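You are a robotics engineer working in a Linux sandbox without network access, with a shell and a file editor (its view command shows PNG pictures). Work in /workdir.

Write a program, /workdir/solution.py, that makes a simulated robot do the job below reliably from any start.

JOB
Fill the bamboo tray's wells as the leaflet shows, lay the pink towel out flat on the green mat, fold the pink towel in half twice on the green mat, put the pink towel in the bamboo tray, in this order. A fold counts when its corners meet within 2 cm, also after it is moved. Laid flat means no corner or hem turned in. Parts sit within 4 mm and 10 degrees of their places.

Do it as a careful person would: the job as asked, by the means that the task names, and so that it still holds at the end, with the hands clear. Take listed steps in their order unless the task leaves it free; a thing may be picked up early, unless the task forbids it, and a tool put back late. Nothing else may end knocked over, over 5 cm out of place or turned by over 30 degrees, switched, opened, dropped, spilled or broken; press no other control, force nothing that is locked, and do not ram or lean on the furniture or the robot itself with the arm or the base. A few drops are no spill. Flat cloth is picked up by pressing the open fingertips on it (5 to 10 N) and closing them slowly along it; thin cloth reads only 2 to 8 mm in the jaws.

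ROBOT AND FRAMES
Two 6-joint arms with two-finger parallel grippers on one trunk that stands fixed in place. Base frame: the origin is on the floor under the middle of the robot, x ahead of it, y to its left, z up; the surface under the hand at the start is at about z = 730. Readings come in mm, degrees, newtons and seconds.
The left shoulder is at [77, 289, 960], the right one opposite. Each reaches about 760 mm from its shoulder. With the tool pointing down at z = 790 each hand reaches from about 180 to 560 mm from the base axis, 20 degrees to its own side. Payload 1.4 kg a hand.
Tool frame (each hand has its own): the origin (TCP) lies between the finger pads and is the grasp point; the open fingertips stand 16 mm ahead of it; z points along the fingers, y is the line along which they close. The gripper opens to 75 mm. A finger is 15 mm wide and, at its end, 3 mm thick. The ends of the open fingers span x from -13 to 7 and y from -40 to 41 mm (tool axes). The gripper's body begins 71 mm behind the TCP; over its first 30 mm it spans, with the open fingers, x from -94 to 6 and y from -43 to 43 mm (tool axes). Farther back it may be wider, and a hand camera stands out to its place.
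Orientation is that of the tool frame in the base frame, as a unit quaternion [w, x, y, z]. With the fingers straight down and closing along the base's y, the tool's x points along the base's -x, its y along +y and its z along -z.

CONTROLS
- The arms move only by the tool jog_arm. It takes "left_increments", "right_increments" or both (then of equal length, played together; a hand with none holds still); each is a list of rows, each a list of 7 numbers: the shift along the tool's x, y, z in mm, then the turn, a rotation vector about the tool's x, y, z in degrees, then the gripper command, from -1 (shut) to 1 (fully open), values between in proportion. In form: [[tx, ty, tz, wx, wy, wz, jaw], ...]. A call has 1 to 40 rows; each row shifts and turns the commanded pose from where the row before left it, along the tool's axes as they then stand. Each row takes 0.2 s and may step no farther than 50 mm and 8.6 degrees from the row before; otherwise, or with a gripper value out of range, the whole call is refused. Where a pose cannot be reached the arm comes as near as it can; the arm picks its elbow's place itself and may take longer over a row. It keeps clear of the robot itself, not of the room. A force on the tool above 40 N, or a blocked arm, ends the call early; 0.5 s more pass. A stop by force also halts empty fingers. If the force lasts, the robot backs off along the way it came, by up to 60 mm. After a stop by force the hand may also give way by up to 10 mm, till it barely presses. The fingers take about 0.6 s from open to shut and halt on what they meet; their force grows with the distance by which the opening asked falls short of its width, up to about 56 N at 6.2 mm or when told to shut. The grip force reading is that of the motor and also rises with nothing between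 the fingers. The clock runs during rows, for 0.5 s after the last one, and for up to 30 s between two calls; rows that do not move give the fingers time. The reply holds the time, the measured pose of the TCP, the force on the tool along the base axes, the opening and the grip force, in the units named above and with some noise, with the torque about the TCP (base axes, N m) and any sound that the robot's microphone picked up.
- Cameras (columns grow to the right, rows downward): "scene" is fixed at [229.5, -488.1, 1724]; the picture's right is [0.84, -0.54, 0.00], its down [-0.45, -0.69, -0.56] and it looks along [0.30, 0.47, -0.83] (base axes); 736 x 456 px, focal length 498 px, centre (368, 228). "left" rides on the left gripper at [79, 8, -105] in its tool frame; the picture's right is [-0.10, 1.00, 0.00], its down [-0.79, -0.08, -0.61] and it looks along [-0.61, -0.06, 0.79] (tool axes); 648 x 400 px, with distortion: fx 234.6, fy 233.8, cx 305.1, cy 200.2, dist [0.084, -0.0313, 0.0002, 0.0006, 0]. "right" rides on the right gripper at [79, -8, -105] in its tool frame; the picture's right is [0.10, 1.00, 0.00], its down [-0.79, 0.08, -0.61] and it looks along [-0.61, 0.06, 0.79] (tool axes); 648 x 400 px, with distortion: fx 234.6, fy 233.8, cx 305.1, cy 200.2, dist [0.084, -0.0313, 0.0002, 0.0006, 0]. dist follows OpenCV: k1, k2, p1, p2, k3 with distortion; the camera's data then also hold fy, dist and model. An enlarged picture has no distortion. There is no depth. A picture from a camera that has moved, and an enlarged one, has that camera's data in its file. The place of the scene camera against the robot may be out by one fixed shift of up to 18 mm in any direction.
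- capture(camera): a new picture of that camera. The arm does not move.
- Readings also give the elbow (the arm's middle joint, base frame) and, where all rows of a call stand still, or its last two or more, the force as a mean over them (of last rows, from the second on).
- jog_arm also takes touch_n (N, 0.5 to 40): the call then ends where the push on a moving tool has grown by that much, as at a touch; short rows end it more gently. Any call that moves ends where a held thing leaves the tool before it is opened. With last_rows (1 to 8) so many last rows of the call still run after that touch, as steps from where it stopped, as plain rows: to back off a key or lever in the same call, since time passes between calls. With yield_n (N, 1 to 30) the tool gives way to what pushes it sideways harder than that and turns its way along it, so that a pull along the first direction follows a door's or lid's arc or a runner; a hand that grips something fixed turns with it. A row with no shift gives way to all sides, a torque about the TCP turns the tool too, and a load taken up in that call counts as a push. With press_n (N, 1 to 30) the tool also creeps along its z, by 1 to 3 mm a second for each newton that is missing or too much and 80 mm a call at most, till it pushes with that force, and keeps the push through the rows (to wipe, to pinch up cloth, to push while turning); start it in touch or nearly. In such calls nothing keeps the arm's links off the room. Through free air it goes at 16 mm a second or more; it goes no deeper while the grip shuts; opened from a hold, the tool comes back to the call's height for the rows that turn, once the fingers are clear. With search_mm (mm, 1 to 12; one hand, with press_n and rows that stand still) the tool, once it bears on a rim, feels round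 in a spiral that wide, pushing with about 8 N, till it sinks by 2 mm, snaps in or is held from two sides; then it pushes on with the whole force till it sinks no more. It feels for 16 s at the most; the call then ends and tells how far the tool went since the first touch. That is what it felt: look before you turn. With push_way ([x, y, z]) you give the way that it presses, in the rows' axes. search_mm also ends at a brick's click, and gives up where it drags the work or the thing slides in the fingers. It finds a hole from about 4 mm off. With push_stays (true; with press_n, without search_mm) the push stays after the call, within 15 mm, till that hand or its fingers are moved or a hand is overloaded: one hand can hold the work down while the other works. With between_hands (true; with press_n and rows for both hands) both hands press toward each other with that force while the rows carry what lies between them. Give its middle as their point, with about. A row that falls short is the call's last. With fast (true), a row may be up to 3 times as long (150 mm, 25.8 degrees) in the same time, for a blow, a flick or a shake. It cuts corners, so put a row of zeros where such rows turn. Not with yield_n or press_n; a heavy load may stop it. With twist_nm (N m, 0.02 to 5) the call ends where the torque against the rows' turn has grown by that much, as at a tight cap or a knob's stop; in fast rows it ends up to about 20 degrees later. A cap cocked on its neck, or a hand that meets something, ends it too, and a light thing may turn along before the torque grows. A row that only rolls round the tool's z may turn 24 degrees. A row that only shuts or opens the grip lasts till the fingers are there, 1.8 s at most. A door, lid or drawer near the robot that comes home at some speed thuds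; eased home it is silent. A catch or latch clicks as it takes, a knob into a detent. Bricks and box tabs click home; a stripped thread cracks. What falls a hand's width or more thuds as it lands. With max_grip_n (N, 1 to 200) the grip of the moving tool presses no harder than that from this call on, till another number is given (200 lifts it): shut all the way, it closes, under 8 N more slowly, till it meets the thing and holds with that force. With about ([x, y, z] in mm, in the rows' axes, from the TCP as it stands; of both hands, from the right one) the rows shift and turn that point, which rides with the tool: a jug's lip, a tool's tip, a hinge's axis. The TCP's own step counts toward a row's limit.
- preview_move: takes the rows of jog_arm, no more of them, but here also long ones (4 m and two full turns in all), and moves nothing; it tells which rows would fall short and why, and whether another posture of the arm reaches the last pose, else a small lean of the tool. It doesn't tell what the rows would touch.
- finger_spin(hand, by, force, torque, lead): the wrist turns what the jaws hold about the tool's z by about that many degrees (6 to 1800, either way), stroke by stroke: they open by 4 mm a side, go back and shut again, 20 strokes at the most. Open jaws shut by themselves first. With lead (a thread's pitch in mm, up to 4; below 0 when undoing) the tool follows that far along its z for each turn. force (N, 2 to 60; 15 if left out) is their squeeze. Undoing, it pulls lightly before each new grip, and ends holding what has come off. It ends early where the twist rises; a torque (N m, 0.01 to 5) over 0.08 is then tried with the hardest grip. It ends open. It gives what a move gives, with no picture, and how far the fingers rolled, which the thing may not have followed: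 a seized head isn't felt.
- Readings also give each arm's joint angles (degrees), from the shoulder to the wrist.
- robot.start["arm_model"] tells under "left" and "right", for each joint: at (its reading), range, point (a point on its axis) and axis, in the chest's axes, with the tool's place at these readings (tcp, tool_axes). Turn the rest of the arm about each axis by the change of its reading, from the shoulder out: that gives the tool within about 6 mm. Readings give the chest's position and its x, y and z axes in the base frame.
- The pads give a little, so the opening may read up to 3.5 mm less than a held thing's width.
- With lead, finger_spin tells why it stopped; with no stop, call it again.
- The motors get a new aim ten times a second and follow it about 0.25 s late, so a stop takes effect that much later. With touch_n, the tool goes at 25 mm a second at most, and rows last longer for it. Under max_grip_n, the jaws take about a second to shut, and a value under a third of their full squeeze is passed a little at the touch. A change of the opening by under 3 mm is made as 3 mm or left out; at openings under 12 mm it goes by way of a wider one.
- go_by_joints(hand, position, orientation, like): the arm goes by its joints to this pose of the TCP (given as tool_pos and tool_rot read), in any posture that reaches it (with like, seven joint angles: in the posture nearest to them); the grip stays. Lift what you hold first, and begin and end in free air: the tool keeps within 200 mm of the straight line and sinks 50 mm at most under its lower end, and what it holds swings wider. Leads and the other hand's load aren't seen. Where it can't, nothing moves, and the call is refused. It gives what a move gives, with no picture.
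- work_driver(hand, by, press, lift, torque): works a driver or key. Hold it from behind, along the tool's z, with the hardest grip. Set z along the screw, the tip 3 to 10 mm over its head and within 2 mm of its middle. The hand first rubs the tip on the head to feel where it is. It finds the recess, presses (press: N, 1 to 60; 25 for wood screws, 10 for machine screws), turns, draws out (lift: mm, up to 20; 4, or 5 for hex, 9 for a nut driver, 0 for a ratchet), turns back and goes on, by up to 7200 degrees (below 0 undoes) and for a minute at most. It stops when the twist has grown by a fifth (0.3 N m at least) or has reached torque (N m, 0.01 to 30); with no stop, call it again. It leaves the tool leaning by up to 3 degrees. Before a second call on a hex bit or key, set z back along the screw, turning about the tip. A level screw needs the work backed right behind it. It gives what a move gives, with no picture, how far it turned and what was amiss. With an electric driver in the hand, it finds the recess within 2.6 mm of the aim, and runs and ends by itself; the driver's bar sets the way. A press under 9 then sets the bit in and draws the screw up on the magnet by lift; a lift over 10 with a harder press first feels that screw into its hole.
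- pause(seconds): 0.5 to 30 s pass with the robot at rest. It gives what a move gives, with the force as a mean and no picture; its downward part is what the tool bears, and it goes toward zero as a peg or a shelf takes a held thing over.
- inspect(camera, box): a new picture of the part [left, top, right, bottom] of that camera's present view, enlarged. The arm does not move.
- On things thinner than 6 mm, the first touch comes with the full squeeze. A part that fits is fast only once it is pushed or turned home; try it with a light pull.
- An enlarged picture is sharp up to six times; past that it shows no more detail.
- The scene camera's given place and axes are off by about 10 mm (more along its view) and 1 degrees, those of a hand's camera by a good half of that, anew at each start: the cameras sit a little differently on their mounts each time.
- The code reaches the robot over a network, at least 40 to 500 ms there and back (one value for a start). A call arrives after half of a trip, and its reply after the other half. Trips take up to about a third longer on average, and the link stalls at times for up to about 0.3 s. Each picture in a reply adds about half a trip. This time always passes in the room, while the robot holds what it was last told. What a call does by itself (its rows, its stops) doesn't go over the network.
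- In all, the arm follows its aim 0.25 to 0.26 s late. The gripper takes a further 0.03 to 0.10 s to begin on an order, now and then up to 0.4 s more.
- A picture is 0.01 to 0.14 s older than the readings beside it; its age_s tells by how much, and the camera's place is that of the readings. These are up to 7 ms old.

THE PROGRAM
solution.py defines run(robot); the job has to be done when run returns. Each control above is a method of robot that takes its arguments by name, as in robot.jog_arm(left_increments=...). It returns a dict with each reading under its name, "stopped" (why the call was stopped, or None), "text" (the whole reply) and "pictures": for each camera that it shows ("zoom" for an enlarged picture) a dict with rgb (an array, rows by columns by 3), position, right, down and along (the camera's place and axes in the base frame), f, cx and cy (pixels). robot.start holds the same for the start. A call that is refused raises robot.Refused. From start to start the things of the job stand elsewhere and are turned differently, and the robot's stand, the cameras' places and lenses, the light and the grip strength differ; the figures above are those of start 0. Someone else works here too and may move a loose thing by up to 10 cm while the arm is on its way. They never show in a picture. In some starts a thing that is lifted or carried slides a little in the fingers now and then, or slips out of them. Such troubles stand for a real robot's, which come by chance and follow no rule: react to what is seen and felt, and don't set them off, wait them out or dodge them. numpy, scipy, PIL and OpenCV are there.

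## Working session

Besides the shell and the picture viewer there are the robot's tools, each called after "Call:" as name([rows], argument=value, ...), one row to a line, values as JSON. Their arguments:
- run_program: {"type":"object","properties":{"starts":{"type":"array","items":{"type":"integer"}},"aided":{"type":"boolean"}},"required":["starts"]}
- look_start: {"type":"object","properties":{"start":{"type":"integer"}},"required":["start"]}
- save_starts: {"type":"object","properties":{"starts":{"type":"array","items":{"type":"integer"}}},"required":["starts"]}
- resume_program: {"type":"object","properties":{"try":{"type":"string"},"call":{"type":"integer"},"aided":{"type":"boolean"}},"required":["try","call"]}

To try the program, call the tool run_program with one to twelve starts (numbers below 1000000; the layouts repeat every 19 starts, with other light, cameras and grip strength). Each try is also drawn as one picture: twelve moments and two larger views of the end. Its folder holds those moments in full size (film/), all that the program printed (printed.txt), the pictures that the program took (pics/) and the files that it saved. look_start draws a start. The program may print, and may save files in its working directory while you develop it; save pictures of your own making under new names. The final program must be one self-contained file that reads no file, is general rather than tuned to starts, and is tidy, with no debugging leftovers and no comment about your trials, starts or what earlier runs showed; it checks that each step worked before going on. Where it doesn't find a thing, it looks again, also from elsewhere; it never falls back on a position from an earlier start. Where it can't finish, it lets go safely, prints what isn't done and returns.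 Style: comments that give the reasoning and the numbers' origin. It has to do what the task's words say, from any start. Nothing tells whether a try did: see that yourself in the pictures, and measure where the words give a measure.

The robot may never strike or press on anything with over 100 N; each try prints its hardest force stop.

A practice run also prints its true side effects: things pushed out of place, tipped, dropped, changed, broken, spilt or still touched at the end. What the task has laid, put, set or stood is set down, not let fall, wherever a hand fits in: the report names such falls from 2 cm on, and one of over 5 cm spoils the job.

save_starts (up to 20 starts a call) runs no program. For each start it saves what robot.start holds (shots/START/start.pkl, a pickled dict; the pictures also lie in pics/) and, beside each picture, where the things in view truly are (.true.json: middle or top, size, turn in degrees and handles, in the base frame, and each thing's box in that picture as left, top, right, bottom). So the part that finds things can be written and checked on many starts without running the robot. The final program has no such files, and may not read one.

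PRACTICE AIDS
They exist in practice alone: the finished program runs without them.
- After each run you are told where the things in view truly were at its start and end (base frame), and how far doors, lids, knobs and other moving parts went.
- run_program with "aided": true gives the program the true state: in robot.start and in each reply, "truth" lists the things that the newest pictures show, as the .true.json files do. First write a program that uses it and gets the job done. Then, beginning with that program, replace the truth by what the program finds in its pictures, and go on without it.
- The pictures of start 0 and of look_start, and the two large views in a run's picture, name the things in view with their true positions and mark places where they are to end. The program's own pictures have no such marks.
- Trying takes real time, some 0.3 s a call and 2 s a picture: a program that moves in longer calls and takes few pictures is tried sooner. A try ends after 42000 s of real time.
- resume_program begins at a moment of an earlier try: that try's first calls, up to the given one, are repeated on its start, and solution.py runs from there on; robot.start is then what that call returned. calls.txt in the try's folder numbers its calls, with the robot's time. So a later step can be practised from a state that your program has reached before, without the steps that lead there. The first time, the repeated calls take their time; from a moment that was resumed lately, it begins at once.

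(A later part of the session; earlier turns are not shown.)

```bash
cd /workdir && cat p6_cloth.py
```

```text
# ---------------------------------------------------------------------------------------------
# Handling cloth. Places here are those of the point between the fingertips.
# ---------------------------------------------------------------------------------------------

TIP = vec(-3, 0, TIP_AHEAD)  # the middle of the fingers' ends, in tool axes
LEANS = sorted(np.arange(-40, 76, 2.5), key=abs)
HOVER = 100.0  # over the mat, and so over the parts in their wells


def tip_pose(point, axes):
    return point - axes @ TIP, axes


def tip_of(rig, hand):
    place, axes = rig.pose(hand)
    return place + axes @ TIP


def within_reach(rig, hand, point, axes):
    """The pose with the fingertips at the point, leaned away from the shoulder or toward it, and
    if need be turned, no more than the arm needs. As a last resort it stops short of the point."""
    easy = ARM_BASE[hand] + 380 * unit(at_height(point - ARM_BASE[hand], 0))  # mid-way in its reach
    for short in (0, 12, 25, 50):
        tight, place = [], point + short * unit(at_height(easy - point, 0))
        for swing, angle in itertools.product((0, -15, 15, -30, 30), LEANS):
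            pose = tip_pose(place, leaning(turn(Z * swing) @ axes, point - ARM_BASE[hand], angle))
            room = rig.room(hand, *pose)
            if room > 1:
                return pose
            if room > -3:  # the joints' limits and the margins allow for that much
                tight.append((room - (abs(angle) + abs(swing)) / 25, pose))
        if tight:
            return max(tight, key=lambda option: option[0])[1]
        note("unreachable", hand, point, short)  # DEV
    raise Trouble(f"the towel's way is out of the {hand} arm's reach")


def carry(rig, paths, speed, **options):
    """Leads fingertips through (point, axes) waypoints. Cloth does not mind how the hand leans,
    so the axes give way wherever the arm could not follow otherwise."""
    keys = {hand: [(tip_of(rig, hand), rig.pose(hand)[1]), *path] for hand, path in paths.items()}
    legs = np.max([[length(b[0] - a[0]) for a, b in zip(path, path[1:])]
                   for path in keys.values()], 0)
    poses = {hand: [within_reach(rig, hand, a + part * (b - a),
                                 a_axes @ turn(part * turn_vector(a_axes.T @ b_axes)))
                    for (a, a_axes), (b, b_axes), leg in zip(path, path[1:], legs)
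                    for part in np.linspace(0, 1, 2 + int(leg / 50))[1:]]
             for hand, path in keys.items()}
    return rig.move(poses, speed, **options)


def holds_cloth(rig, *hands):
    """Empty jaws read 0 mm; a single hem in them reads 2 mm."""
    return all(1 < rig.width[hand] < 20 for hand in hands)


def bring(rig, paths, speed, **options):
    """carry() for hands that hold the towel. True if they arrived and still hold it."""
    return carry(rig, paths, speed, **options) and holds_cloth(rig, *paths)


def raise_cloth(rig, hands, height):
    """Lifts what has just been pinched. Pressing leaves the command a degree or two off the hand,
    which would throw a long call off by a centimetre; this short one brings the two together."""
    return bring(rig, {hand: [(at_height(tip_of(rig, hand), MAT_Z + height), rig.pose(hand)[1])]
                       for hand in hands}, 70)


def let_go(rig, hands, opening=44):
    """Opens slowly and draws the fingers out along their length, so that the pinched ridge can
    unroll behind them; then rises clear."""
    rig.grip({hand: np.linspace(0, opening, 4)[1:].clip(min(rig.width[hand], opening)) for hand in hands})
    back = {hand: tip_of(rig, hand) - 45 * rig.pose(hand)[1][:, 2] + 15 * Z for hand in hands}
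    carry(rig, {hand: [(back[hand], rig.pose(hand)[1])] for hand in hands}, 60)
    carry(rig, {hand: [(back[hand] + 75 * Z, rig.pose(hand)[1])] for hand in hands}, 150)


def tray_gap(rig, points):
    """The least distance of the points from the tray, in plan."""
    return length(np.maximum(abs(from_base(rig.calibration.tray, points)[:, :2]) - TRAY_HALF, 0)).min()


def clear_of_rim(rig, point, axes, opening):
    """Whether fingers that close on the mat at this point stay 8 mm off the tray's rim and rack,
    be it outside or inside. Under the towel, the rim would be gripped along with it."""
    pose = tip_pose(at_height(point, MAT_Z + 3), axes)
    fingers = np.vstack([finger_points(pose, width) for width in (0, opening)])
    fingers = fingers[fingers[:, 2] < RACK_Z + 4]
    u, v, _ = from_base(rig.calibration.tray, fingers).T
    return tray_gap(rig, fingers) > 8 or max(abs(u).max() - TRAY_HALF[0], -v.min() - TRAY_HALF[1],
                                             v.max() - RACK_FROM_V) < -16


Pinch = collections.namedtuple("Pinch", "cost hand point axes")


def plan_pinch(rig, hand, point, heading, leeway=0, pitch=0, lean=0 * Z):
    """The tool axes nearest to this heading and pitch with which the hand can pinch at the point;
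    the cost is how many degrees off they are, and infinite if there are none. Both fingertips
    must bear, so the hand is only rolled by what `lean` (degrees along a way) asks for."""
    options = [(abs(swing) * 0.6 + abs(tilt - pitch), swing, tilt)
               for swing in range(-leeway, leeway + 1, 10) for tilt in range(-30, 41, 5)]
    for cost, swing, tilt in sorted(options):
        axes = leaning(attitude(heading + swing, tilt), lean, length(lean))
        if (all(rig.room(hand, *tip_pose(at_height(point, MAT_Z + up), axes)) > 1 for up in (3, HOVER))
                and clear_of_rim(rig, point, axes, 54)):
            return Pinch(cost, hand, at_height(point, MAT_Z), axes)
    return Pinch(math.inf, hand, point, None)


def pinch(rig, cloth, plan, opening, force, radius, aim=lambda picture, point: (point, 0)):
    """Looks from close by whether the towel still lies as it did within `radius` of the planned
    point, presses the open fingertips on it and closes them slowly along it. `aim` may take a
    better point, and a turn of the hand, from that picture. True if the jaws then hold cloth."""
    _, hand, point, axes = plan
    rig.travel({hand: tip_pose(point + HOVER * Z, axes)}, {hand: FULL_OPENING}, rest=2)
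    picture = rig.look(hand)
    shift = cloth.shift_seen(picture, point, radius)
    if shift is None:
        return False
    point, swing = aim(picture, point + shift)
    if rig.room(hand, *tip_pose(point + 5 * Z, turn(Z * swing) @ axes)) > -1:
        axes = turn(Z * swing) @ axes
    if not clear_of_rim(rig, point, axes, opening):
        note("RIM")  # DEV
        return False
    # A finger's end reaches 10 mm to either side of its middle, so pitch makes one edge lower.
    above = tip_pose(point + (18 + 10 * abs(axes[2, 0]) + opening / 2 * abs(axes[2, 1])) * Z, axes)
    rig.move({hand: [above]}, 120, {hand: opening})
    rig.settle({hand: above}, within=1.5, tries=2)
    dev_pinch(rig, hand, "above", point)  # DEV
    for _ in range(4):  # friction can slow the creep, so it goes on till the hand sinks no more
        before = tip_of(rig, hand)[2]
        press_down(rig, hand, force, [opening] * 8)
        if tip_of(rig, hand)[2] > before - 1.5 or tip_of(rig, hand)[2] < MAT_Z + 2:
            break
    dev_pinch(rig, hand, "pressed", point)  # DEV
    # The ridge collapsing between the fingers can pass for a thing lost, which ends the call.
    openings = np.linspace(opening, 0, 9)[1:]
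    while len(openings) and not press_down(rig, hand, force, openings):
        openings = openings[1:][openings[1:] < rig.width[hand] - 2]
    dev_pinch(rig, hand, "shut", point)  # DEV
    return holds_cloth(rig, hand)


def release(rig):
    """Ends a move that has not gone as planned: whatever is still held is lowered to the mat, and
    the hands let go and rise clear. The place for that is within reach, clear of the tray, and so
    far from the mat's near edge that the towel cannot slide off the table there."""
    def awkward(hand, spot):
        return (max(0, 70 - tray_gap(rig, [spot])) + max(0, length((spot - ARM_BASE[hand])[:2]) - 540)
                + max(0, 270 - spot[0], 130 - MAT_HALF[0] - from_base(rig.calibration.mat, spot)[0]))

    def way_down(hand):
        here = tip_of(rig, hand)
        spots = [at_height(here + vec(x, y, 0), MAT_Z + 40) for x in range(-250, 201, 25) for y in range(-100, 401, 25)]
        spot = min(spots, key=lambda spot: length(spot - here) + 10 * awkward(hand, spot))
        return [(point, attitude(bearing(-rig.pose(hand)[1][:, 0]))) for point in (at_height(spot, here[2]), spot)]

    holding = [hand for hand in HANDS if holds_cloth(rig, hand)]
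    if any(tip_of(rig, hand)[2] > MAT_Z + 45 for hand in holding):
        carry(rig, {hand: way_down(hand) for hand in holding}, 100)
    low = [hand for hand in HANDS if rig.width[hand] < 20 or tip_of(rig, hand)[2] < MAT_Z + 80]
    if low:
        let_go(rig, low)


# ---------------------------------------------------------------------------------------------
# Laying the towel out. The work frame has its origin under the middle of the flat towel's near
# hem, and the mat's axes.
# ---------------------------------------------------------------------------------------------

def footprint(work):
    return to_base(work, [(u, v, MAT_Z) for u in np.linspace(0, TOWEL_SHORT, 7)
                          for v in np.linspace(-TOWEL_LONG / 2, TOWEL_LONG / 2, 7)])


def work_frame(rig):
    """The near hem lies 25 mm inside the mat, and no nearer than x = 258, where a hand's camera
    would meet the robot's beam. With the middle at y = 145 the left hand reaches the towel's right
    end to fold it and the right hand its middle to take it away; the tray may force it leftward."""
    mat = rig.calibration.mat
    u, v, _ = from_base(mat, (258, 145, 0))
    for v in np.arange(min(v, MAT_HALF[1] - 235), MAT_HALF[1] - 225, 5):
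        work = to_base(mat, (max(u, 25 - MAT_HALF[0]), v, 0)) + mat[2] * Z
        if tray_gap(rig, footprint(work)) > 45:
            break
    return work


def plan_tip(rig, hand, tip, outward):
    """A heap's tip is pinched across its bisector, with the hand facing `outward` or the heap; in
    the latter case it is pitched forward, to keep the fingers' sloping backs off the heap."""
    return plan_pinch(rig, hand, tip.point + 22 * tip.inward,
                      bearing(tip.inward) + 180 * outward, 80, 0 if outward else 20)


def pinch_tip(rig, cloth, tip, plan, openings):
    """A tip that slips from between the fingers is tried again with a wider bite, farther in."""
    return any(pinch(rig, cloth, plan._replace(point=plan.point + max(0, opening / 2 - 20) * tip.inward),
                     opening, 8, 60) for opening in openings)


def plan_hem_end(rig, hand, cloth, tip, way, outward, insets):
    """The end of a hem that runs that way from the tip is pinched with the jaws closing along the
    hem; squeezed on the bias, the weave would shear instead of rising. Gives the pinch and which of
    the `insets` from the corner it has: the first, unless the tray or the leaflet is in the way."""
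    way = max([unit(way), *tip.sides], key=lambda side: side @ unit(way) + 0.06 * (side @ unit(way) < 0.9999))
    inside, options = np.cross(way, Z) * SIDE[hand] * (1 if outward else -1), []
    for inset in insets:
        near = cloth.outline[length(cloth.outline - tip.point) < inset + 43] - tip.point
        a = (near @ way).min() + inset
        b = min((near @ inside)[abs(near @ way - a) < 15], default=0)
        # Pitched forward, a fingertip bears on its rear edge, 10 mm behind its middle.
        plan = plan_pinch(rig, hand, tip.point + a * way + (b + (8 if outward else 18)) * inside,
                          bearing(inside) + 180 * outward, 30, 15)
        options.append((plan._replace(cost=plan.cost + inset - insets[0]), inset))
    return min(options, key=lambda option: option[0].cost)


def tow_goal(rig, hand, start, work, side, inset=40):
    """Where a corner is towed to: along the near hem's place to the left (side 1) or the right,
    by 340 mm if the mat, the tray and the arm's reach allow."""
    goals = to_base(work, [(max(inset, 293 - work[0]), side * v, MAT_Z) for v in range(100, 340, 10)])
    for goal, farther in zip(goals, goals[1:]):
        if (length(goal - start) > 340 or tray_gap(rig, [farther]) < 70
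                or abs(from_base(rig.calibration.mat, farther)[1]) > MAT_HALF[1] - 30
                or length((farther - ARM_BASE[hand])[:2]) > 500):
            break
    return goal


def tow(rig, hand, goal, work):
    """Draws a held corner low over the mat and leaves it at the goal. That pulls the heap out and
    straightens the hem from this corner to the next."""
    start, side = tip_of(rig, hand), np.sign(from_base(work, goal)[1])
    axes = attitude(work[2] - side * (90 if side == SIDE[hand] else 35), 15)
    # Bowing toward the robot, the way draws the heap's far end into reach.
    bend = vec(goal[0], (start[1] + goal[1]) / 2, MAT_Z + 70)
    if bring(rig, {hand: [(bend, axes), (goal + 45 * Z - 25 * side * Y, axes), (goal + 12 * Z, axes)]},
             130, rest=1):
        let_go(rig, [hand], 36)


def hang_and_lay(rig, hand, over, drop, tail, goal, heading):
    """Lifts the towel by way of the point `over` till it hangs free, `drop` mm long, above `tail`,
    and lays it down from there to the goal. Its end grazes the mat at first, and so trails instead
    of curling under."""
    def way(*stages):
        return [(tail + part * (goal - tail) + z * Z, attitude(heading)) for part, z in stages]

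    halfway = over, attitude((bearing(-rig.pose(hand)[1][:, 0]) + heading) / 2)
    if (raise_cloth(rig, [hand], 60)
            and bring(rig, {hand: [halfway, *way((0, drop + 40))]}, 150, rest=4)
            and dev_span(rig, "hung")  # DEV
            and bring(rig, {hand: way((0, drop + 5), (0.27, 0.85 * drop), (0.66, 0.41 * drop), (0.9, 50), (1, 16))},
                      130, rest=1)):
        let_go(rig, [hand], 40)


def spread(rig, work, outward, insets):
    """Lifts the towel by the held ends of a long hem and lays it down with the same face up,
    dragging it a little so that it comes to lie smooth. The hem that is held ends as the far one
    if the hands face `outward`."""
    def way(*stages):
        # The hem is taut at this span: besides the inset, each pair of jaws takes up 8 mm of it.
        return {hand: [(to_base(work, (min(TOWEL_SHORT + 25, limit) - u if outward else u,
                                       SIDE[hand] * (TOWEL_LONG / 2 - 8 - inset), MAT_Z + z)),
                        attitude(work[2], 15, SIDE[hand] * roll)) for u, z, roll in stages]
                for hand, inset in zip(HANDS, insets)}

    # The hanging hem is to touch down 50 mm beyond its place, but 20 mm short of the leaflet.
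    limit = TOWEL_SHORT + 50
    if rig.leaflet is not None:
        foot = from_base(work, to_base(rig.leaflet, [(0, v, 0) for v in np.linspace(-1, 1, 29) * LEAFLET_HALF]))
        limit = min([limit] + [u - 20 for u, v, _ in foot if abs(v) < TOWEL_LONG / 2 + 10])
< truncated lines 279-424 >
...eet.corners.mean(1)[::-1])]
    if max(plan.cost for plan in plans) == math.inf:
        return False
    rig.travel({"right": rest_pose("right")})
    if all(pinch(rig, cloth, plan, 50, 8, 260, middle) for plan in plans):
        span = length((tip_of(rig, "left") - tip_of(rig, "right"))[:2])

        def way(*stages):
            return {hand: [(to_base(work, (u, SIDE[hand] * span / 2, MAT_Z + z)),
                            leaning(attitude(work[2] - 90 * SIDE[hand]), -toward(work[2]), lean))
                           for u, z, lean in stages] for hand in HANDS}

        # The hems graze the mat at first, so that they trail instead of curling under. The top
        # layer is on the inside of the bend at the jaws and gains 9 mm there; leaning lessens that.
        if (raise_cloth(rig, HANDS, 40) and raise_cloth(rig, HANDS, 160)
                and bring(rig, way((-22, 153, 30)), 110, rest=3)
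                and dev_hang(rig)  # DEV
                and bring(rig, way((-7, 132, 30), (64, 102, 30), (106, 61, 30), (132, 37, 30), (150, 17, 32)), 110, rest=1)):
            dev_f1(rig, "down")  # DEV
            let_go(rig, HANDS, 40)
    return True


# The pinch for the second fold: its distance from the strip's end and from its open side, and the
# opening. Seven millimetres farther in, the flap beyond the jaws would be too heavy to unroll when
# it is let go; with six less of opening, the lower layer would stay behind.
FLAP_INSET, FLAP_SIDE, FLAP_OPENING = 33, 60, 48


def fold_across(rig, cloth, strip):
    """The second fold. The left hand pinches a ridge across both layers at the strip's right end
    and turns that end over onto the left one. False if it cannot reach."""
    def inside(corner, hem, inset):
        return corner + FLAP_SIDE * hem + inset * np.cross(Z, hem)

    def aim(picture, point):
        corner, hem = corner_seen(picture, mat, strip.corners[0, 0] + point - plan.point, -strip.along, hems[0])
        note("AIM", (inside(corner, hem, FLAP_INSET) - point) @ np.stack([strip.along, strip.across]).T, wrap(bearing(hem) - bearing(hems[0])))  # DEV
        return inside(corner, hem, FLAP_INSET), wrap(bearing(hem) - bearing(hems[0]))

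    # The strip is a little bowed, so each end is reckoned from its own hem.
    mat, hems = rig.calibration.mat, unit(strip.corners[:, 1] - strip.corners[:, 0])
    plan = plan_pinch(rig, "left", inside(strip.corners[0, 0], hems[0], FLAP_INSET), bearing(hems[0]))
    if plan.cost == math.inf:
        return False
    rig.travel({"right": rest_pose("right")})
    if not pinch(rig, cloth, plan, FLAP_OPENING, 10, 200, aim):
        return True
    start, axes = at_height(tip_of(rig, "left"), MAT_Z), rig.pose("left")[1]

    def way(corner, hem, *stages):
        """Let go, the ridge and the flap beyond it unroll: by 55 mm if 369 mm of the strip lie between
        the jaws and its left end, and by the more, the less there is. The farther the hand leans
        over, the less the two layers part; 55 degrees is all that the gripper's body allows."""
        spare = np.clip(369 - (corner - start) @ strip.along, -10, 15)
        goal = inside(corner, hem, -55 - 0.7 * spare) - (3.5 + 0.25 * spare) * hem
        note("SPARE", spare)  # DEV
        return [(start + part * (goal - start) + z * Z,
                 leaning(attitude(bearing(heading), pitch), np.cross(heading, Z), lean))
                for part, z, pitch, lean in stages for heading in [(1 - part) * -axes[:, 0] + part * hem]]

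    # Two layers read 6 mm or more in the jaws, and one 4 mm; then the end is put back.
    if not (bring(rig, {"left": [(start + 12 * strip.along + 35 * Z, axes)]}, 70) and rig.width["left"] > 5):
        note("BACK", rig.width["left"])  # DEV
        carry(rig, {"left": [(start - 5 * strip.along + 15 * Z, axes)]}, 90)
        return True
    # The pinch drags the strip by 10 to 25 mm, so its left end is measured again half way, with the
    # camera tipped back toward it. Once the flap lies on the strip, a pull would move the whole packet.
    corner = strip.corners[1, 0] + start - plan.point - 15 * strip.along
    if bring(rig, {"left": way(corner, hems[1], (0.2, 88, 0, 0), (0.58, 108, -12, 0))}, 100, rest=2):
        guess = corner  # DEV
        corner, hem = corner_seen(rig.look("left"), mat, corner, strip.along, hems[1])
        dev_end(rig, strip, guess, corner, wrap(bearing(hem) - bearing(hems[1])))  # DEV
        if bring(rig, {"left": way(corner, hem, (0.75, 82, 0, 50), (0.9, 52, 0, 55), (0.99, 36, 0, 55))}, 100, rest=1):
            dev_look(rig, "low", strip.along)  # DEV
            if bring(rig, {"left": way(corner, hem, (1, 23, 0, 55))}, 40, rest=1):
                let_go(rig, ["left"])
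                dev_look(rig, "unrolled", strip.along)  # DEV
    return True


def unfold(rig, cloth, packet, work):
    """Undoes both folds as far as one hand can, be the packet on the mat or in the tray. It takes
    the top layer alone by its hem, lifts it till the towel hangs, and lays it down leftward. That
    leaves a long hem on top. False if neither hand can."""
    # Both fingertips bear on the top layer even if it is 2 cm short.
    point = packet.corners[1, 0] + 70 * packet.across - 40 * packet.along
    plan = min((plan_pinch(rig, hand, point, bearing(packet.across) + half, 20)
                for hand in HANDS for half in (0, 180) if not near_other(hand, point)),
               key=lambda plan: plan.cost + 25 * (plan.hand == "right") + 25 * (
                   plan.cost < math.inf and plan.axes[:, 0] @ packet.across > 0))
    if plan.cost == math.inf:
        return False
    hand = plan.hand
    rig.travel({other(hand): rest_pose(other(hand))})
    for opening in (30, 35, 28, 42):
        if pinch(rig, cloth, plan._replace(point=at_height(point, cloth.z)), opening, 7, 200) and rig.width[hand] < 5.5:
            break
        release(rig)
    else:
        return False
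    # The towel hangs 365 mm from the jaws; from the tray it is first lifted clear of the parts.
    # The right hand reaches to y = 270.
    note("UNDO w", rig.width[hand], hand)  # DEV
    over = packet.corners[0].mean(0) + (200 if tray_gap(rig, [point]) else 450) * Z
    tail, goal = to_base(work, [(90, -190, MAT_Z), (90, 175, MAT_Z)] if hand == "left"
                         else [(240, -185, MAT_Z), (50, min(125, 270 - work[1]), MAT_Z)])
    hang_and_lay(rig, hand, over, 365, tail, goal, bearing(goal - tail) - 90)
    return True


# The packet is pinched this far off its middle, toward the side with the four corners; any farther
# from the jaws, the lowest of them would droop and be turned under when it is laid down.
OFF_MIDDLE = 13


def plan_packet(rig, hems, along):
    """The packet is taken by its four hems, which keeps its corners together; by its crease it
    would fan open. One fingertip bears on top of it and the other, by a lean of 12 degrees, on the
    mat 5 mm before the hems. Gives the pinch, and the headings of the packet, hems first, as it
    lies and as it is to lie in the tray; they count on from each other the way the wrist can turn."""
    point, tray, options = hems - 32 * along + OFF_MIDDLE * np.cross(Z, along), rig.calibration.tray, []
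    for side, end in itertools.product((90, -90), (90, -90)):
        plans, headings = [], []
        for at, angle in ((point, bearing(along)), (to_base(tray, (0, -26, 0)), tray[2] + end)):
            plans.append(plan_pinch(rig, "right", at, angle + side, lean=-12 * toward(angle)))
            radial = bearing(at - ARM_BASE["right"])
            headings.append(radial + wrap(angle + side - radial) - side)
        # The crease, which is let down first, had better hang at the end away from the parts.
        options.append((plans[0].cost + min(plans[1].cost, 60) / 2 + 20 * (end < 0), plans[0], side, *headings))
    return min(options, key=lambda option: option[0])[1:]


def slide_packet(rig, packet, work):
    """The left hand presses its open fingertips on the packet and slides it within the right hand's
    reach, turning it till its hems face that arm. Cloth clings to cloth more than to the mat, so the
    layers move as one, except that the top one gives way toward the crease. So the packet never
    goes crease first: it goes sideways from the table's edge, turns, and only then goes right."""
    turned = wrap(-135 - bearing(packet.along))
    for y in range(130, 300, 15):
        way = vec(work[0] + 150, y, MAT_Z) - packet.middle
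        stages = [(packet.middle + way * (ramp(part, 0, 0.4), ramp(part, 0.4, 1), 0), part * turned)
                  for part in np.linspace(0, 1, 6)]
        if tray_gap(rig, np.vstack([circle(place, 130, 16)[:, 0] for place, _ in stages])) > 5:
            break

    def poses(heading, z):
        return [tip_pose(place + z * Z, attitude(heading + angle)) for place, angle in stages]

    heading = max(range(-180, 180, 15), key=lambda h: min(rig.room("left", *pose) for pose in poses(h, 15)))
    rig.travel({"left": poses(heading, HOVER)[0], "right": rest_pose("right")}, {"left": FULL_OPENING})
    rig.move({"left": poses(heading, 4 * LAYER + 10)[:1]}, 120)
    press_down(rig, "left", 3, [FULL_OPENING] * 8)
    note("SLIDE", stages[-1], heading, tip_of(rig, "left"))  # DEV
    rig.move({"left": poses(heading, tip_of(rig, "left")[2] - MAT_Z)[1:]}, 130, press_n=3)
    note("SLID", tip_of(rig, "left"), rig.reply["left_ft_force"])  # DEV
    rig.shift({"left": 90 * Z}, 120)
    return stages[-1][0], turn(Z * turned) @ packet.along


def carry_packet(rig, cloth, packet, plan, side, first, last):
    """Lifts the packet till it hangs clear of the parts, and lays it into the tray crease first."""
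    def stage(crease, heading, ahead, z):
        """Hanging, the packet swings its crease under the jaws and a little beyond."""
        aside = OFF_MIDDLE * (1.3 * ahead / 155 - 0.3)
        return (at_height(crease + ahead * toward(heading) + aside * toward(heading + 90), MAT_Z + z),
                leaning(attitude(heading + side), -toward(heading), 12))

    # Four layers in a ridge read 11 to 13 mm; with less, the lowest has been left behind.
    rig.travel({"left": rest_pose("left")})
    dev_quad("before", packet.along)  # DEV
    if not (pinch(rig, cloth, plan, 74, 8, 200) and rig.width["right"] > 9 and raise_cloth(rig, ["right"], 35)):
        return packet.middle, packet.along
    # The middle of the tray's floor is at v = -26. The fingertips end 155 mm from the crease.
    goal = to_base(rig.calibration.tray, (0, -26, MAT_Z))
    start, end = packet.corners[0].mean(0), goal - 106 * toward(last)
    way = [stage(start, first, 140, 90), stage(start, first, 90, 155), stage(start, first, 50, 215)]
    way += [stage(start + part * (end - start), first + part * (last - first), 50 * (1 - part), 240)
            for part in (0.2, 0.4, 0.6, 0.8, 1)]
    if (bring(rig, {"right": way}, 130, rest=3)
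            and bring(rig, {"right": [stage(end, last, ahead, z) for ahead, z in
                                      ((10, 175), (40, 140), (85, 105), (133, 60), (155, 27))]}, 100, rest=1)):
        note("W", rig.width["right"])  # DEV
        let_go(rig, ["right"], 54)
        dev_look(rig, "free", toward(last), "right")  # DEV
    return goal, toward(last)


def in_tray(rig, cloth):
    u, v, _ = from_base(rig.calibration.tray, cloth.outline).T
    note("INTRAY", u.min(), u.max(), v.min(), v.max())  # DEV
    return max(abs(u).max() - TRAY_HALF[0], -v.min() - TRAY_HALF[1], v.max() - RACK_FROM_V - 10) < 20


def put_away(rig, cloth, packet, work):
    """Takes the packet into the tray, or else within reach of the hand that can. Gives where its
    middle is then, and the way from its crease to its hems."""
    plan, *headings = plan_packet(rig, packet.corners[1].mean(0), packet.along)
    note("PUT", plan.cost, *headings)  # DEV
    if plan.cost > 20:
        return slide_packet(rig, packet, work)
    return carry_packet(rig, cloth, packet, plan, *headings)


MOST_APART = 19  # the job's 2 cm, less what the measure may be out
MOST_MOVES = 60
MOST_MOVES = 24  # DEV


def fold_towel(rig, expected):
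    """Lays the towel out, folds it twice and puts it in the tray; gives how far apart its corners
    are there. It is looked at after every move, and its outline tells whether to go on, to try that
    move again, or to undo the folds and begin anew."""
    # Bounds of the long and the short sides and of a corner's gap after each step. A fold that is
    # 2 cm off makes the outline 1 cm larger. The loose ones tell a poor fold from a heap.
    shapes = (((390, 430), (258, 290), 13), ((385, 430), (122, 158), 18), ((185, 240), (122, 175), 30))
    loose_packet = (160, 270), (100, 200), 50
    done, folds, way = 0, 0, Y  # steps that have worked; folds made, well or poorly
    spreader = Spreader(rig)
    for hand in HANDS:  # told only to shut, the jaws often halt on the ridge with a fifth of that
        rig.grip({hand: FULL_OPENING}, max_grip_n=50)
    for moves_left in range(MOST_MOVES, 0, -1):
        cloth = see_towel(rig, expected, 2**folds)
        sheet, work = Sheet(cloth, way), work_frame(rig)
        dev_sheet(rig, done, cloth, sheet)  # DEV
        hurry = moves_left < 10  # starting anew takes up to ten moves
        hurry = hurry and MOST_MOVES > 20  # DEV
        if done == 3:
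            view_tray(rig)
        if done == 3 and tray_gap(rig, [sheet.middle]) == 0:
            apart = corners_apart(rig, sheet, TRAY_FLOOR_Z)
            if in_tray(rig, cloth) and (apart < MOST_APART or hurry):
                return apart
            done = 0
        elif (done < 3 and sheet.measures(*shapes[done])
              and (done < 2 or hurry or corners_apart(rig, sheet, MAT_Z) < MOST_APART)):
            if done == 0: note("FLAT")  # DEV
            done, spreader = done + 1, Spreader(rig)
        elif done and not sheet.measures(*shapes[done - 1]):
            done = 0
        expected, way = footprint(work), Y
        try:
            if done == 3:
                middle, way = put_away(rig, cloth, sheet, work)
                expected = circle(middle, 130, 12)[:, 0]
            elif done == 2 and fold_across(rig, cloth, sheet):
                folds, expected = 2, circle(sheet.middle + 100 * sheet.along, 130, 12)[:, 0]
            elif done == 1 and fold_along(rig, cloth, sheet, work):
                folds, expected = 1, expected[:28] + 25 * toward(work[2])
            elif folds and sheet.measures(*loose_packet) and unfold(rig, cloth, sheet, work):
                done, folds, expected = 0, 1, expected[:28]
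            else:
                spreader.move(cloth, work, folds == 1)
                done = folds = 0
        except Trouble as trouble:
            print(f"A move was broken off ({trouble}); the next look shows what has come of it.")
            note("TROUBLE", trouble)  # DEV
        release(rig)
    raise Trouble("the towel does not come to lie as it should")
```

```bash
cd /workdir && sed -n 275,428p p6_cloth.py
```

```text
    limit = TOWEL_SHORT + 50
    if rig.leaflet is not None:
        foot = from_base(work, to_base(rig.leaflet, [(0, v, 0) for v in np.linspace(-1, 1, 29) * LEAFLET_HALF]))
        limit = min([limit] + [u - 20 for u, v, _ in foot if abs(v) < TOWEL_LONG / 2 + 10])
    far = TOWEL_SHORT + 50 if outward else max(TOWEL_SHORT, limit)
    note("SPREAD", outward, limit, insets)  # DEV
    if (raise_cloth(rig, HANDS, 50)
            and bring(rig, way((170, TOWEL_SHORT + 35, 0), (far, TOWEL_SHORT + 20, 0)), 130, rest=2)
            and dev_span(rig, "hang")  # DEV
            and bring(rig, way((far - 5, 262, 0), (far - 70, 232, 0), (105, 115, 0), (45, 42, 12), (15, 16, 18)),
                      130, rest=1)):
        return let_go(rig, HANDS, 40)
    # If one corner has slipped out up in the air, the other is brought to the middle, off the tray.
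    for hand in HANDS:
        if holds_cloth(rig, hand) and not holds_cloth(rig, other(hand)) and tip_of(rig, hand)[2] > MAT_Z + 30:
            note("SLIPPED", other(hand))  # DEV
            rig.grip({other(hand): FULL_OPENING})
            rig.travel({other(hand): rest_pose(other(hand))})
            carry(rig, {hand: [(to_base(work, (130, 0, MAT_Z + 300)), attitude(work[2]))]}, 130)


class Spreader:
    """Works toward a flat towel, a move at a time."""

    def __init__(self, rig):
        self.rig = rig
        self.missed = []  # where pinches have come up empty
        self.best = 0.0  # the most of the towel's area that has lain open since it last hung
        self.idle = 0  # how many moves in a row have not added to that
        self.outward = None  # the side from which it was last spread
        self.towed = False

    def move(self, cloth, work, doubled):
        """Both hands spread the towel if they can take the ends of a long hem. If they cannot, or
        if that leads nowhere, it is shaken out; a heap is towed, but only once, as more would just
        crumple it. `doubled` tells that the far side is known to be a crease."""
        share = cloth.area / (TOWEL_LONG * TOWEL_SHORT)
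        self.idle = 0 if share > self.best + 0.05 else self.idle + 1
        self.best = max(self.best, share)
        if self.idle >= (5 if share > 0.8 else 2) or not self._spread(cloth, work, share > 0.8, doubled):
            self.best, self.outward = 0.0, None
            if (share < 0.34 and not self.towed) or not self._shake(cloth, work):
                self._tow(cloth, work)

    def _doubt(self, *tips):
        return 25 * sum(length(tip.point - point) < 30 for tip in tips for point in self.missed)

    def _spread(self, cloth, work, nearly_flat, doubled):
        rig, hems, options = self.rig, long_hems(cloth), []
        for score, *tips in hems[:4]:
            way = tips[0].point - tips[1].point
            if score > max(-75, hems[0][0] - 70 - 60 * doubled) and length(way) > 320 and abs(bearing(way) - 90) < 70:
                outward = np.cross(way, cloth.outline.mean(0) - tips[1].point)[2] > 0
                # An edge that has just been held in vain had a doubled corner in the jaws, unless it
                # is a crease. Some way from such a corner the layers have parted.
                again = outward == self.outward and not nearly_flat
                plans, insets = zip(*[plan_hem_end(rig, hand, cloth, tip, -SIDE[hand] * way, outward,
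                                                   (27, 50, 75, 100)[3 * (again and tip.square < 0.5):])
                                      for hand, tip in zip(HANDS, tips)])
                note("PAIR", score, *[tip.point for tip in tips], outward, [p.cost for p in plans], insets)  # DEV
                cost = sum(plan.cost for plan in plans)
                # Laid outward, the towel comes to lie flat twice as often. But where a side has
                # brought no gain, it may be a crease and not a hem.
                if cost < 140:
                    options.append((cost / 2 - score + self._doubt(*tips) + (150 if doubled else -20) * outward
                                    + 100 * (self.idle % 2 and outward == self.outward), tips, plans, outward, insets))
        if not options:
            return False
        _, tips, plans, outward, insets = min(options, key=lambda option: option[0])
        rig.travel({"right": rest_pose("right")})
        for tip, plan in zip(tips, plans):
            # The narrowest bite that holds is the likeliest to hold one layer only.
            if not any(pinch(rig, cloth, plan, opening, 8, 70) for opening in (34, 44, 54)):
                self.missed.append(tip.point)
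                return True
        self.outward, self.missed = outward, []
        spread(rig, work, outward, insets)
        return True

    def _shake(self, cloth, work):
        """Hung by any point, the towel falls open, and laid down it trails a true corner. Hung by
        that, it often shows a long hem. A corner is sharp and sticks far out. False if the left hand
        can reach none."""
        rig, middle = self.rig, cloth.outline.mean(0)
        options = [(tip.blunt + self._doubt(tip) - 0.3 * length(tip.point - middle) - 0.1 * tip.point[1]
                    + plan.cost / 2, tip, plan, outward)
                   for tip in cloth.tips() for outward in (False, True)
                   for plan in [plan_tip(rig, "left", tip, outward)]]
        cost, tip, plan, outward = min(options, key=lambda option: option[0], default=[math.inf] * 4)
        if cost == math.inf:
            return False
        # From the mat's left end it is laid to the right, by its diagonal's length if that leaves
        # the corner well clear of the tray.
        left = min(330, MAT_HALF[1] - 30 - from_base(rig.calibration.mat, at_height(work, 0))[1])
        goals = to_base(work, [(45, left - v, MAT_Z) for v in range(470, 300, -10)])
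        goal = next((goal for goal in goals if tray_gap(rig, [goal]) > 90), goals[-1])
        tail = to_base(work, (130 + min(100, 2 * length(goal - goals[0])), left, MAT_Z))
        note("SHAKE", plan.point, outward, goal, tail)  # DEV
        rig.travel({"right": rest_pose("right")})
        if pinch_tip(rig, cloth, tip, plan, (32, 40, 56)):
            self.missed = []
            hang_and_lay(rig, "left", (plan.point + tail) / 2 + 290 * Z, 480, tail, goal, work[2])
        else:
            self.missed.append(tip.point)
        return True

    def _tow(self, cloth, work):
        """A heap is pulled out by a sharp tip on the robot's side, which need not cross the rest.
        The tip should go a long way, and straight away from the heap."""
        rig, middle, options = self.rig, cloth.outline.mean(0), []
        # Where the mat lies far off, the tip goes nearer its edge, to keep the heap's far end in reach.
        inset = np.clip(170 - from_base(work, middle)[0], min(40, 340 - work[0]), 120)
        for tip, (hand, side) in itertools.product(cloth.tips(), (("right", -1), ("left", -1), ("left", 1))):
            goal = tow_goal(rig, hand, tip.point, work, side, inset)
            cost = (3 * (tip.blunt + tip.angle) + 10 * (tip.point[0] + self._doubt(tip))
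                    + max(0, 340 - length(goal - tip.point))**2 / 300 + 25 * (hand == "left") + 25 * (side > 0)
                    - 70 * unit(goal - tip.point) @ unit(tip.point - middle))
            if not near_other(hand, tip.point):
                options += [(cost + plan.cost / 2, tip, plan, goal)
                            for plan in (plan_tip(rig, hand, tip, outward) for outward in (False, True))]
        cost, tip, plan, goal = min(options, key=lambda option: option[0], default=[math.inf] * 4)
        if cost == math.inf:
            raise Trouble("no hand can reach a corner of the towel")
        note("TOW", plan.hand, plan.point, goal, bearing(-plan.axes[:, 0]))  # DEV
        rig.travel({other(plan.hand): rest_pose(other(plan.hand))})
        if pinch_tip(rig, cloth, tip, plan, (40, 56)) and raise_cloth(rig, [plan.hand], 40):
            self.towed = True
            tow(rig, plan.hand, goal, work)
        else:
            self.missed.append(tip.point)


# ---------------------------------------------------------------------------------------------
# Folding it and putting it away
# ---------------------------------------------------------------------------------------------

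def fold_along(rig, cloth, sheet, work):
    """The first fold. Each hand pinches the middle of a short hem; lifted, the halves hang side by
    side, and they are laid down away from the robot. False if the hands cannot reach the hems."""
    def middle(picture, point):
        """An error here counts twice in the fold, so the hem is measured again from close by."""
        ends = [hem_seen(picture, rig.calibration.mat, point, side * sheet.across, 8) for side in (1, -1)]
        note("HEM", [end and (end[0] - point) @ sheet.across for end in ends])  # DEV
        whole = all(ends) and abs(length(ends[0][0] - ends[1][0]) - TOWEL_SHORT) < 16
        return (ends[0][0] + ends[1][0]) / 2 if whole else point, 0

    # A hand stands square to its hem unless it cannot reach that way.
    plans = [min((plan_pinch(rig, hand, end - 14 * SIDE[hand] * sheet.along, bearing(-SIDE[hand] * sheet.along), leeway)
                  for leeway in (0, 10, 20)), key=lambda plan: plan.cost == math.inf)
             for hand, end in zip(HANDS, sheet.corners.mean(1)[::-1])]
    if max(plan.cost for plan in plans) == math.inf:
        return False
    rig.travel({"right": rest_pose("right")})
    if all(pinch(rig, cloth, plan, 50, 8, 260, middle) for plan in plans):
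```

```bash
cd /workdir && cat p5_towel.py && cat p9_run.py && cat exp_fold.py
```

```text
# ---------------------------------------------------------------------------------------------
# Seeing the towel
# ---------------------------------------------------------------------------------------------

TOWEL_LONG, TOWEL_SHORT = 418.0, 276.0  # measured on the towel lying flat
LAYER = 6.0  # what each layer adds to the folded towel's height

Tip = collections.namedtuple("Tip", "index point inward angle blunt sides square")


def glares(rgb):
    return (rgb[..., 0] > 240) & (rgb[..., 2] >= rgb[..., 1])


def shows_towel(rgb):
    return (is_pink(rgb) > 0.3) | glares(rgb)


def sort_cloth(picture, points, mat):
    """Masks of the points that show the towel's pink, bare ground, glare on the mat (which only
    the towel is bright enough for), and anything at all."""
    view = picture.colours(points) * ~behind_beam(points, picture.place)[..., None]
    u, v, _ = from_base(mat, points).transpose(2, 0, 1)
    glare = glares(view) & (in_box(u, v, MAT_HALF[0] - 15, MAT_HALF[1] - 15) > 0)
    pale = ndimage.binary_erosion((is_pale(view) > 0.7) & (is_pink(view) < 0.1) & ~glare,
                                  iterations=2)  # blurred edges are pale too, but thin
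    bare = (is_mat(view) > 0.6) | (is_wood(view) > 0.8) | pale
    return np.array([is_pink(view) > 0.3, bare, glare, view.max(-1) > 8])


def hem_seen(picture, mat, point, outward, spread):
    """Where a picture from close by shows the towel to end `outward` of a point on it, and which
    way is truly outward there. A line is fitted to its edge over `spread` mm to either side; where
    that edge is hidden, the result is None."""
    sideways, aside, steps = np.cross(Z, outward), np.linspace(-spread, spread, 15), np.arange(0, 170, 0.5)
    points = at_height(point, MAT_Z + LAYER - 1) + aside[:, None, None] * sideways + steps[:, None] * outward
    pink, bare, glare, seen = sort_cloth(picture, points, mat)
    cloth, beyond = (ndimage.binary_opening(mask, np.ones((1, 5))) for mask in (pink | glare, bare))
    ends = (steps * (cloth & (beyond.cumsum(1) == 0))).max(1)
    # What follows the edge may be too shadowed to tell, but it must not be the hand itself.
    clear = (ends > 0) & (seen & (abs(steps - ends[:, None] - 6) < 3)).any(1)
    if clear.sum() < 8:
        return None
    slope, distance = stats.theilslopes(ends[clear], aside[clear], method="joint")[:2]
    return point + distance * outward, unit(outward - slope * sideways)


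def corner_seen(picture, mat, corner, outward, hem):
    """Measures a corner that is known to about a centimetre. Its hem runs the way `hem` and faces
    `outward`. Gives the corner and that way anew, or as they were if an edge is hidden."""
    end = hem_seen(picture, mat, corner - 20 * outward + 45 * hem, outward, 32)
    side = hem_seen(picture, mat, corner - 20 * outward + 28 * hem, -hem, 8)
    if end is None or side is None or end[1] @ outward < 0.95:
        return corner, hem
    hem = unit(hem - (hem @ end[1]) * end[1])
    return end[0] + (side[0] - end[0]) @ hem * hem, hem


def evenly(line, step):
    """A closed line, smoothed a little and with its points `step` apart."""
    line = ndimage.gaussian_filter1d(line, 1.0, axis=0, mode="wrap")
    line = np.vstack([line, line[:1]])
    along = np.r_[0, np.cumsum(length(np.diff(line, axis=0)))]
    return np.stack([np.interp(np.arange(0, along[-1], step), along, k) for k in line.T], 1)


class Cloth:
    """The towel's footprint at the height z: what some picture shows pink and none shows bare,
    so that several views carve away what a heap's height adds to each."""

    def __init__(self, pictures, mat, z):
        plan = Plan(mat[:2] - (350, 490), mat[:2] + (350, 490), 2)
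        points = plan.points(z)
        pink, bare, glare, seen = np.any([sort_cloth(p, points, mat) for p in pictures], 0)
        labels, count = ndimage.label(ndimage.binary_opening((pink | glare) & ~bare, np.ones((3, 3))))
        self.area, self.z, self.mat = 0.0, z, mat.copy()
        if not count:
            return
        mask = labels == 1 + np.argmax(ndimage.sum(pink, labels, range(1, count + 1)))
        mask = ndimage.binary_fill_holes(ndimage.binary_closing(mask, np.ones((3, 3))))
        contour = max(cv2.findContours(np.uint8(mask), cv2.RETR_EXTERNAL, cv2.CHAIN_APPROX_NONE)[0],
                      key=len)[:, 0]
        self.area = mask.sum() * plan.cell**2
        self.whole = (ndimage.binary_dilation(mask, iterations=3) & ~mask & ~seen).sum() < 12
        self.outline = evenly(points[contour[:, 1], contour[:, 0]], 2.0)

    def tips(self):
        """Where the outline comes to a point, judged over 30 mm to either side. `blunt` is the
        angle over 10 mm: about 110 degrees for a true corner, and more for a rounded fold."""
        line = self.outline
        before, after, *close = (unit(np.roll(line, k, 0) - line) for k in (15, -15, 5, -5))
        inward = unit(before + after)
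        angle, blunt = (np.degrees(np.arccos(np.clip((a * b).sum(1), -1, 1)))
                        for a, b in ((before, after), close))
        blunt = ndimage.minimum_filter1d(blunt, 5, mode="wrap")
        winding = np.cross(line, np.roll(line, -1, 0))[:, 2].sum()
        angle[np.cross(after, before)[:, 2] * winding < 0] = 180  # a notch is no tip
        sharpest = (angle == ndimage.minimum_filter1d(angle, 21, mode="wrap")) & (angle < 140)
        tips = []
        for k in np.flatnonzero(sharpest):
            # A corner that lies out has two straight hems, 80 mm long at least, at a right angle.
            hems = [line.take(k + way * np.arange(5, 41), 0, mode="wrap") for way in (-1, 1)]
            sides = [unit(hem[-1] - hem[0]) for hem in hems]
            bow = max(abs(np.cross(hem - hem[0], side)[:, 2]).max() for hem, side in zip(hems, sides))
            square = ramp(abs(sides[0] @ sides[1]), 0.4, 0.15) * ramp(bow, 8, 3)
            tips.append(Tip(k, line[k], inward[k], angle[k], blunt[k], sides, square))
        return tips

    def shift_seen(self, picture, point, radius, expected=0 * Z):
        """How far off a picture from close by shows the outline around a point to be, the nearest
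        parts counting most; None if no shift within 25 mm of the expected one makes it fit."""
        plan, most = Plan(point[:2] - radius, point[:2] + radius + 0.5, 1), 25
        pink, bare, _, _ = sort_cloth(picture, plan.points(self.z), self.mat)
        votes = (1.0 * pink - bare) / (1 + (2.5 * length(plan.xy - point[:2]) / radius) ** 4)
        inside = np.full(np.array(votes.shape) + 2 * most, -1, np.float32)
        cv2.fillPoly(inside, [np.int32(((self.outline + expected)[:, :2] - plan.low + most)[:, ::-1].round())], 1)
        misfit = (abs(votes).sum() - cv2.matchTemplate(inside, np.float32(votes), cv2.TM_CCORR)) / 2
        shifts = most - np.indices(misfit.shape).transpose(1, 2, 0)
        best = np.unravel_index(np.argmin(misfit + min(4, radius / 20) * length(shifts)), misfit.shape)
        note("shift", shifts[best], misfit[best] / radius, abs(votes).sum() / radius**2)  # DEV
        fits = misfit[best] < 14 * radius and abs(shifts[best]).max() < most
        return vec(*shifts[best], 0) + expected if fits else None


class Sheet:
    """The four sides that fit a Cloth's outline best; dragging bows a hem by a centimetre, so
    long sides are parabolas. `along` is the direction of the longer two that is nearest to a given
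    way; `across` points to the right of it. corners[a][b] is at the end -along (a = 0) or +along
    (a = 1), and on the side -across or +across."""

    def __init__(self, cloth, way):
        _, (first, second), angle = cv2.minAreaRect(np.float32(cloth.outline[:, :2]))
        along = toward(angle + 90 * (second > first))
        along *= 1 if along @ way > 0 else -1
        axes = np.stack([along, np.cross(along, Z)])
        local = cloth.outline @ axes.T
        low, high = local.min(0), local.max(0)
        local, half = (local - (low + high) / 2), (high - low) / 2
        nearest = np.argmin(half - abs(local), 1)
        sides, self.waviness = {}, 0.0
        for k, side in itertools.product((0, 1), (0, 1)):
            some = local[(nearest == k) & ((local[:, k] > 0) == side) & (abs(local[:, 1 - k]) < half[1 - k] - 20)]
            sides[k, side] = np.poly1d(np.polyfit(some[:, 1 - k], some[:, k], 1 + (half[1 - k] > 120))
                                       if len(some) > 10 else 0)
            self.waviness = max([self.waviness, *abs(sides[k, side](some[:, 1 - k]) - some[:, k])])
        self.corners = np.zeros((2, 2, 3))
        for a, b in itertools.product((0, 1), (0, 1)):
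            meet = vec(0, 0)
            for k in (0, 1) * 3:
                meet[k] = np.clip(sides[k, (a, b)[k]](meet[1 - k]), -half[k] - 30, half[k] + 30)
            self.corners[a, b] = ((low + high) / 2 + meet) @ axes + MAT_Z * Z
        self.middle = self.corners.mean((0, 1))
        self.lengths = length(self.corners[1] - self.corners[0])
        self.widths = length(self.corners[:, 1] - self.corners[:, 0])
        self.along = unit((self.corners[1] - self.corners[0]).sum(0))
        self.across = np.cross(self.along, Z)
        # A corner that is turned in leaves a gap between the outline and where its sides meet.
        self.gaps = length((cloth.outline[:, None, None] - self.corners)[..., :2]).min(0)

    def measures(self, lengths, widths, gap):
        """Whether both long and both short sides lie within these bounds and no corner is missing."""
        return (all(lengths[0] < side < lengths[1] for side in self.lengths)
                and all(widths[0] < side < widths[1] for side in self.widths)
                and max(self.gaps.max(), self.waviness) < gap)


def long_hems(cloth):
    """Pairs of tips, the left one first, by how likely they are the ends of a long hem: about as
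    far apart as that hem is long, with the outline running straight from one to the other, and
    best of all square corners whose sides point at each other. A likely pair scores over -50."""
    def likelihood(pair):
        way = pair[0].point - pair[1].point
        first, last = sorted(tip.index for tip in pair)
        aside = np.roll(abs(np.cross(cloth.outline - pair[0].point, unit(way))[:, 2]), -first)
        bow = min(aside[:last - first].max(), aside[last - first:].max())
        score = -max(0.7 * (TOWEL_LONG - 10 - length(way)), 2.5 * (length(way) - TOWEL_LONG - 10), 0)
        score -= 1.5 * max(bow - 20, 0)
        for tip in pair:
            aligned = max(abs(side @ unit(way)) for side in tip.sides)
            score += 40 * tip.square * ramp(aligned, 0.85, 0.97) - max(tip.angle - 100, 0) / 2
        return score

    pairs = itertools.combinations(sorted(cloth.tips(), key=lambda tip: -tip.point[1]), 2)
    return sorted(((likelihood(pair), *pair) for pair in pairs), key=lambda entry: -entry[0])


def see_towel(rig, expected, layers=1):
    """Looks at the towel where it is expected, from at least two sides and until all of its
    outline has been seen. If it is not there, the whole mat is searched."""
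    mat, pictures = rig.calibration.mat, []
    thirds = [to_base(mat, [(u - 60, v + dv, MAT_Z) for u in (-200, 0, 150) for dv in (-150, 150)])
              for v in (250, -250, 0)]
    for looks_left in range(6, -1, -1):
        pictures.append(look_over(rig, expected, pictures))
        cloth = Cloth(pictures, rig.calibration.mat, MAT_Z + min(layers * LAYER - 1, 16))
        if cloth.area > 0.08 * TOWEL_LONG * TOWEL_SHORT:
            expected = cloth.outline[::15]
            heaped = layers == 1 and cloth.area < 0.4 * TOWEL_LONG * TOWEL_SHORT
            if (cloth.whole and len(pictures) >= 2 + heaped) or not looks_left:
                keep("cloth", pictures[-1], outline=cloth.outline, tips=[tuple(t)[1:] for t in cloth.tips()], area=cloth.area)  # DEV
                return cloth
        elif thirds:
            expected = thirds.pop(0)
    raise Trouble("the towel cannot be found")


def find_top_corner(picture, points, cell):
    """The corner of a packet's top layer, among a grid of points whose rows and columns run out
    toward its two hemmed sides. It is the innermost point from which a sharp edge runs back along
    both for 16 mm. None if there is none."""
    rgb = picture.colours(points)
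    light = np.log(rgb[..., 1] + 10)  # glare leaves green unsaturated the longest
    cloth = (shows_towel(cv2.GaussianBlur(rgb, (0, 0), 1))
             & ndimage.binary_erosion(rgb.max(-1) > 1, iterations=8, border_value=1))
    if not cloth.any():
        return None
    arms, back = [], np.arange(round(16 / cell))
    for image, inside in ((light, cloth), (light.T, cloth.T)):
        # A shadow's edge is as steep blurred as it is unblurred, and so drops out of the difference.
        step = np.subtract(*(ndimage.gaussian_filter(image, (blur, 3), (1, 0)) for blur in (1.2, 3)))
        # A point votes fully where its step is three standard deviations of the weave's mottle.
        votes = np.clip(step / (4.5 * np.median(abs(step[inside])) + 1e-6), -1, 1) * np.roll(inside, 4, 0)
        lines = np.zeros((17, 2 * len(back) + 1, 2 * len(back) + 1))
        for line, slope in zip(lines, np.linspace(-0.3, 0.3, len(lines))):
            line[len(back) + np.int32(np.round(slope * back)), len(back) - back] = 1 / len(back)
        arms.append(np.max([abs(cv2.filter2D(votes, -1, line, borderType=cv2.BORDER_CONSTANT))
                            for line in lines], 0))
    found = np.minimum(arms[0], arms[1].T) > 0.8
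    if not found.any():
        return None
    innermost = points[found][np.argmin(np.add(*np.nonzero(found)))]
    return points[found][length(points[found] - innermost) < 4.5].mean(0)


def corners_apart(rig, packet, floor):
    """How far apart the corners of the towel are that lies folded twice on this floor, to about
    1.5 mm. The top layer goes the longest way round the folds, so its corner is the innermost; the
    others are where the outline comes to a point. Seen from a little outside, the hems stand out."""
    outward = unit(packet.along - packet.across)
    middle = at_height(packet.corners[1, 0] - 8 * outward, floor + 4 * LAYER)
    out, aside = np.mgrid[-56:28:0.4, -56:28:0.4]
    points = middle + out[..., None] * packet.along - aside[..., None] * packet.across
    for away, up in ((30, 220), (50, 190), (0, 250), (75, 215)):
        whole = look_from(rig, middle + away * outward + up * Z, middle - 10 * outward)
        if whole is None:
            continue
        picture = rig.close_up(whole, points[::len(points) - 1, ::len(points) - 1].reshape(4, 3), 3)
        _KEPT[-1].update(tag="zT", along=packet.along, floor=floor, corner=middle)  # DEV
        top = find_top_corner(picture, points, 0.4)
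        if top is None:
            continue
        # The layers that stick out lie about two layers lower.
        beside, beyond = np.mgrid[-34:34:0.4, -25:50:0.25]
        rays = top - 2 * LAYER * Z + beside[..., None] * np.cross(outward, Z) + beyond[..., None] * outward
        cloth = ndimage.binary_opening(shows_towel(cv2.GaussianBlur(picture.colours(rays), (0, 0), 1.5)),
                                       np.ones((3, 3)))
        labels = ndimage.label(cloth)[0]
        ends = ((labels == labels[len(labels) // 2, 40]) * np.arange(labels.shape[1])).max(1)
        tips = signal.find_peaks(0.25 * ends, prominence=1)[0]
        corners = np.vstack([top, rays[tips, ends[tips]]])[:, :2]
        note("GAP", length(corners[:, None] - corners).max(), "true", dev_true_gap(), away, whole.hand)  # DEV
        return length(corners[:, None] - corners).max()
    return math.inf


# ---------------------------------------------------------------------------------------------
# The job
# ---------------------------------------------------------------------------------------------

def run(robot):
    rig = Rig(robot)
    rig = make_rig(robot)  # DEV
    left_to_do = "the wells are not all filled, and the towel is not folded and in the tray"
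    try:
        pictures = survey(rig)
        heap = Cloth(pictures, rig.calibration.mat, MAT_Z + LAYER)
        fill_wells(rig)
        left_to_do = "the towel is not folded and in the tray"
        rig.standing = [(0, WELL_V, 100, 20)]
        apart = fold_towel(rig, heap.outline[::15] if heap.area
                           else circle(at_height(heap.mat, MAT_Z), 200, 12)[:, 0])
        print("The job is done." if apart <= 20 else
              f"Not done: the towel is in the tray, but its corners are {apart:.0f} mm apart.")
    except (Trouble, robot.Refused) as trouble:
        note(_tb.format_exc())  # DEV
        print(f"Not done: {left_to_do} ({trouble}).")
    try:
        release(rig)
        rig.travel({hand: rest_pose(hand) for hand in HANDS}, {hand: FULL_OPENING for hand in HANDS})
    except (Trouble, robot.Refused) as trouble:
        print(f"The hands could not be brought to rest ({trouble}).")
MOST_MOVES=17
_ca=corners_apart
def corners_apart(rig,packet,floor):
    a=_ca(rig,packet,floor); return 30 if floor>MAT_Z+1 else a
_un=unfold
def run(robot):
    rig=make_rig(robot); pictures=survey(rig); heap=Cloth(pictures,rig.calibration.mat,MAT_Z+LAYER); old(rig)
    global see_towel,unfold
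    n=[0]; st=see_towel
    def see(*a):
        n[0]+=1; return st(*a)
    def un(*a):
        if n[0]>MOST_MOVES-5: raise SystemError('enough')
        return _un(*a)
    see_towel=see; unfold=un
    try: fold_towel(rig,heap.outline[::15])
    except (Trouble,SystemError) as e: note('END',e)
```

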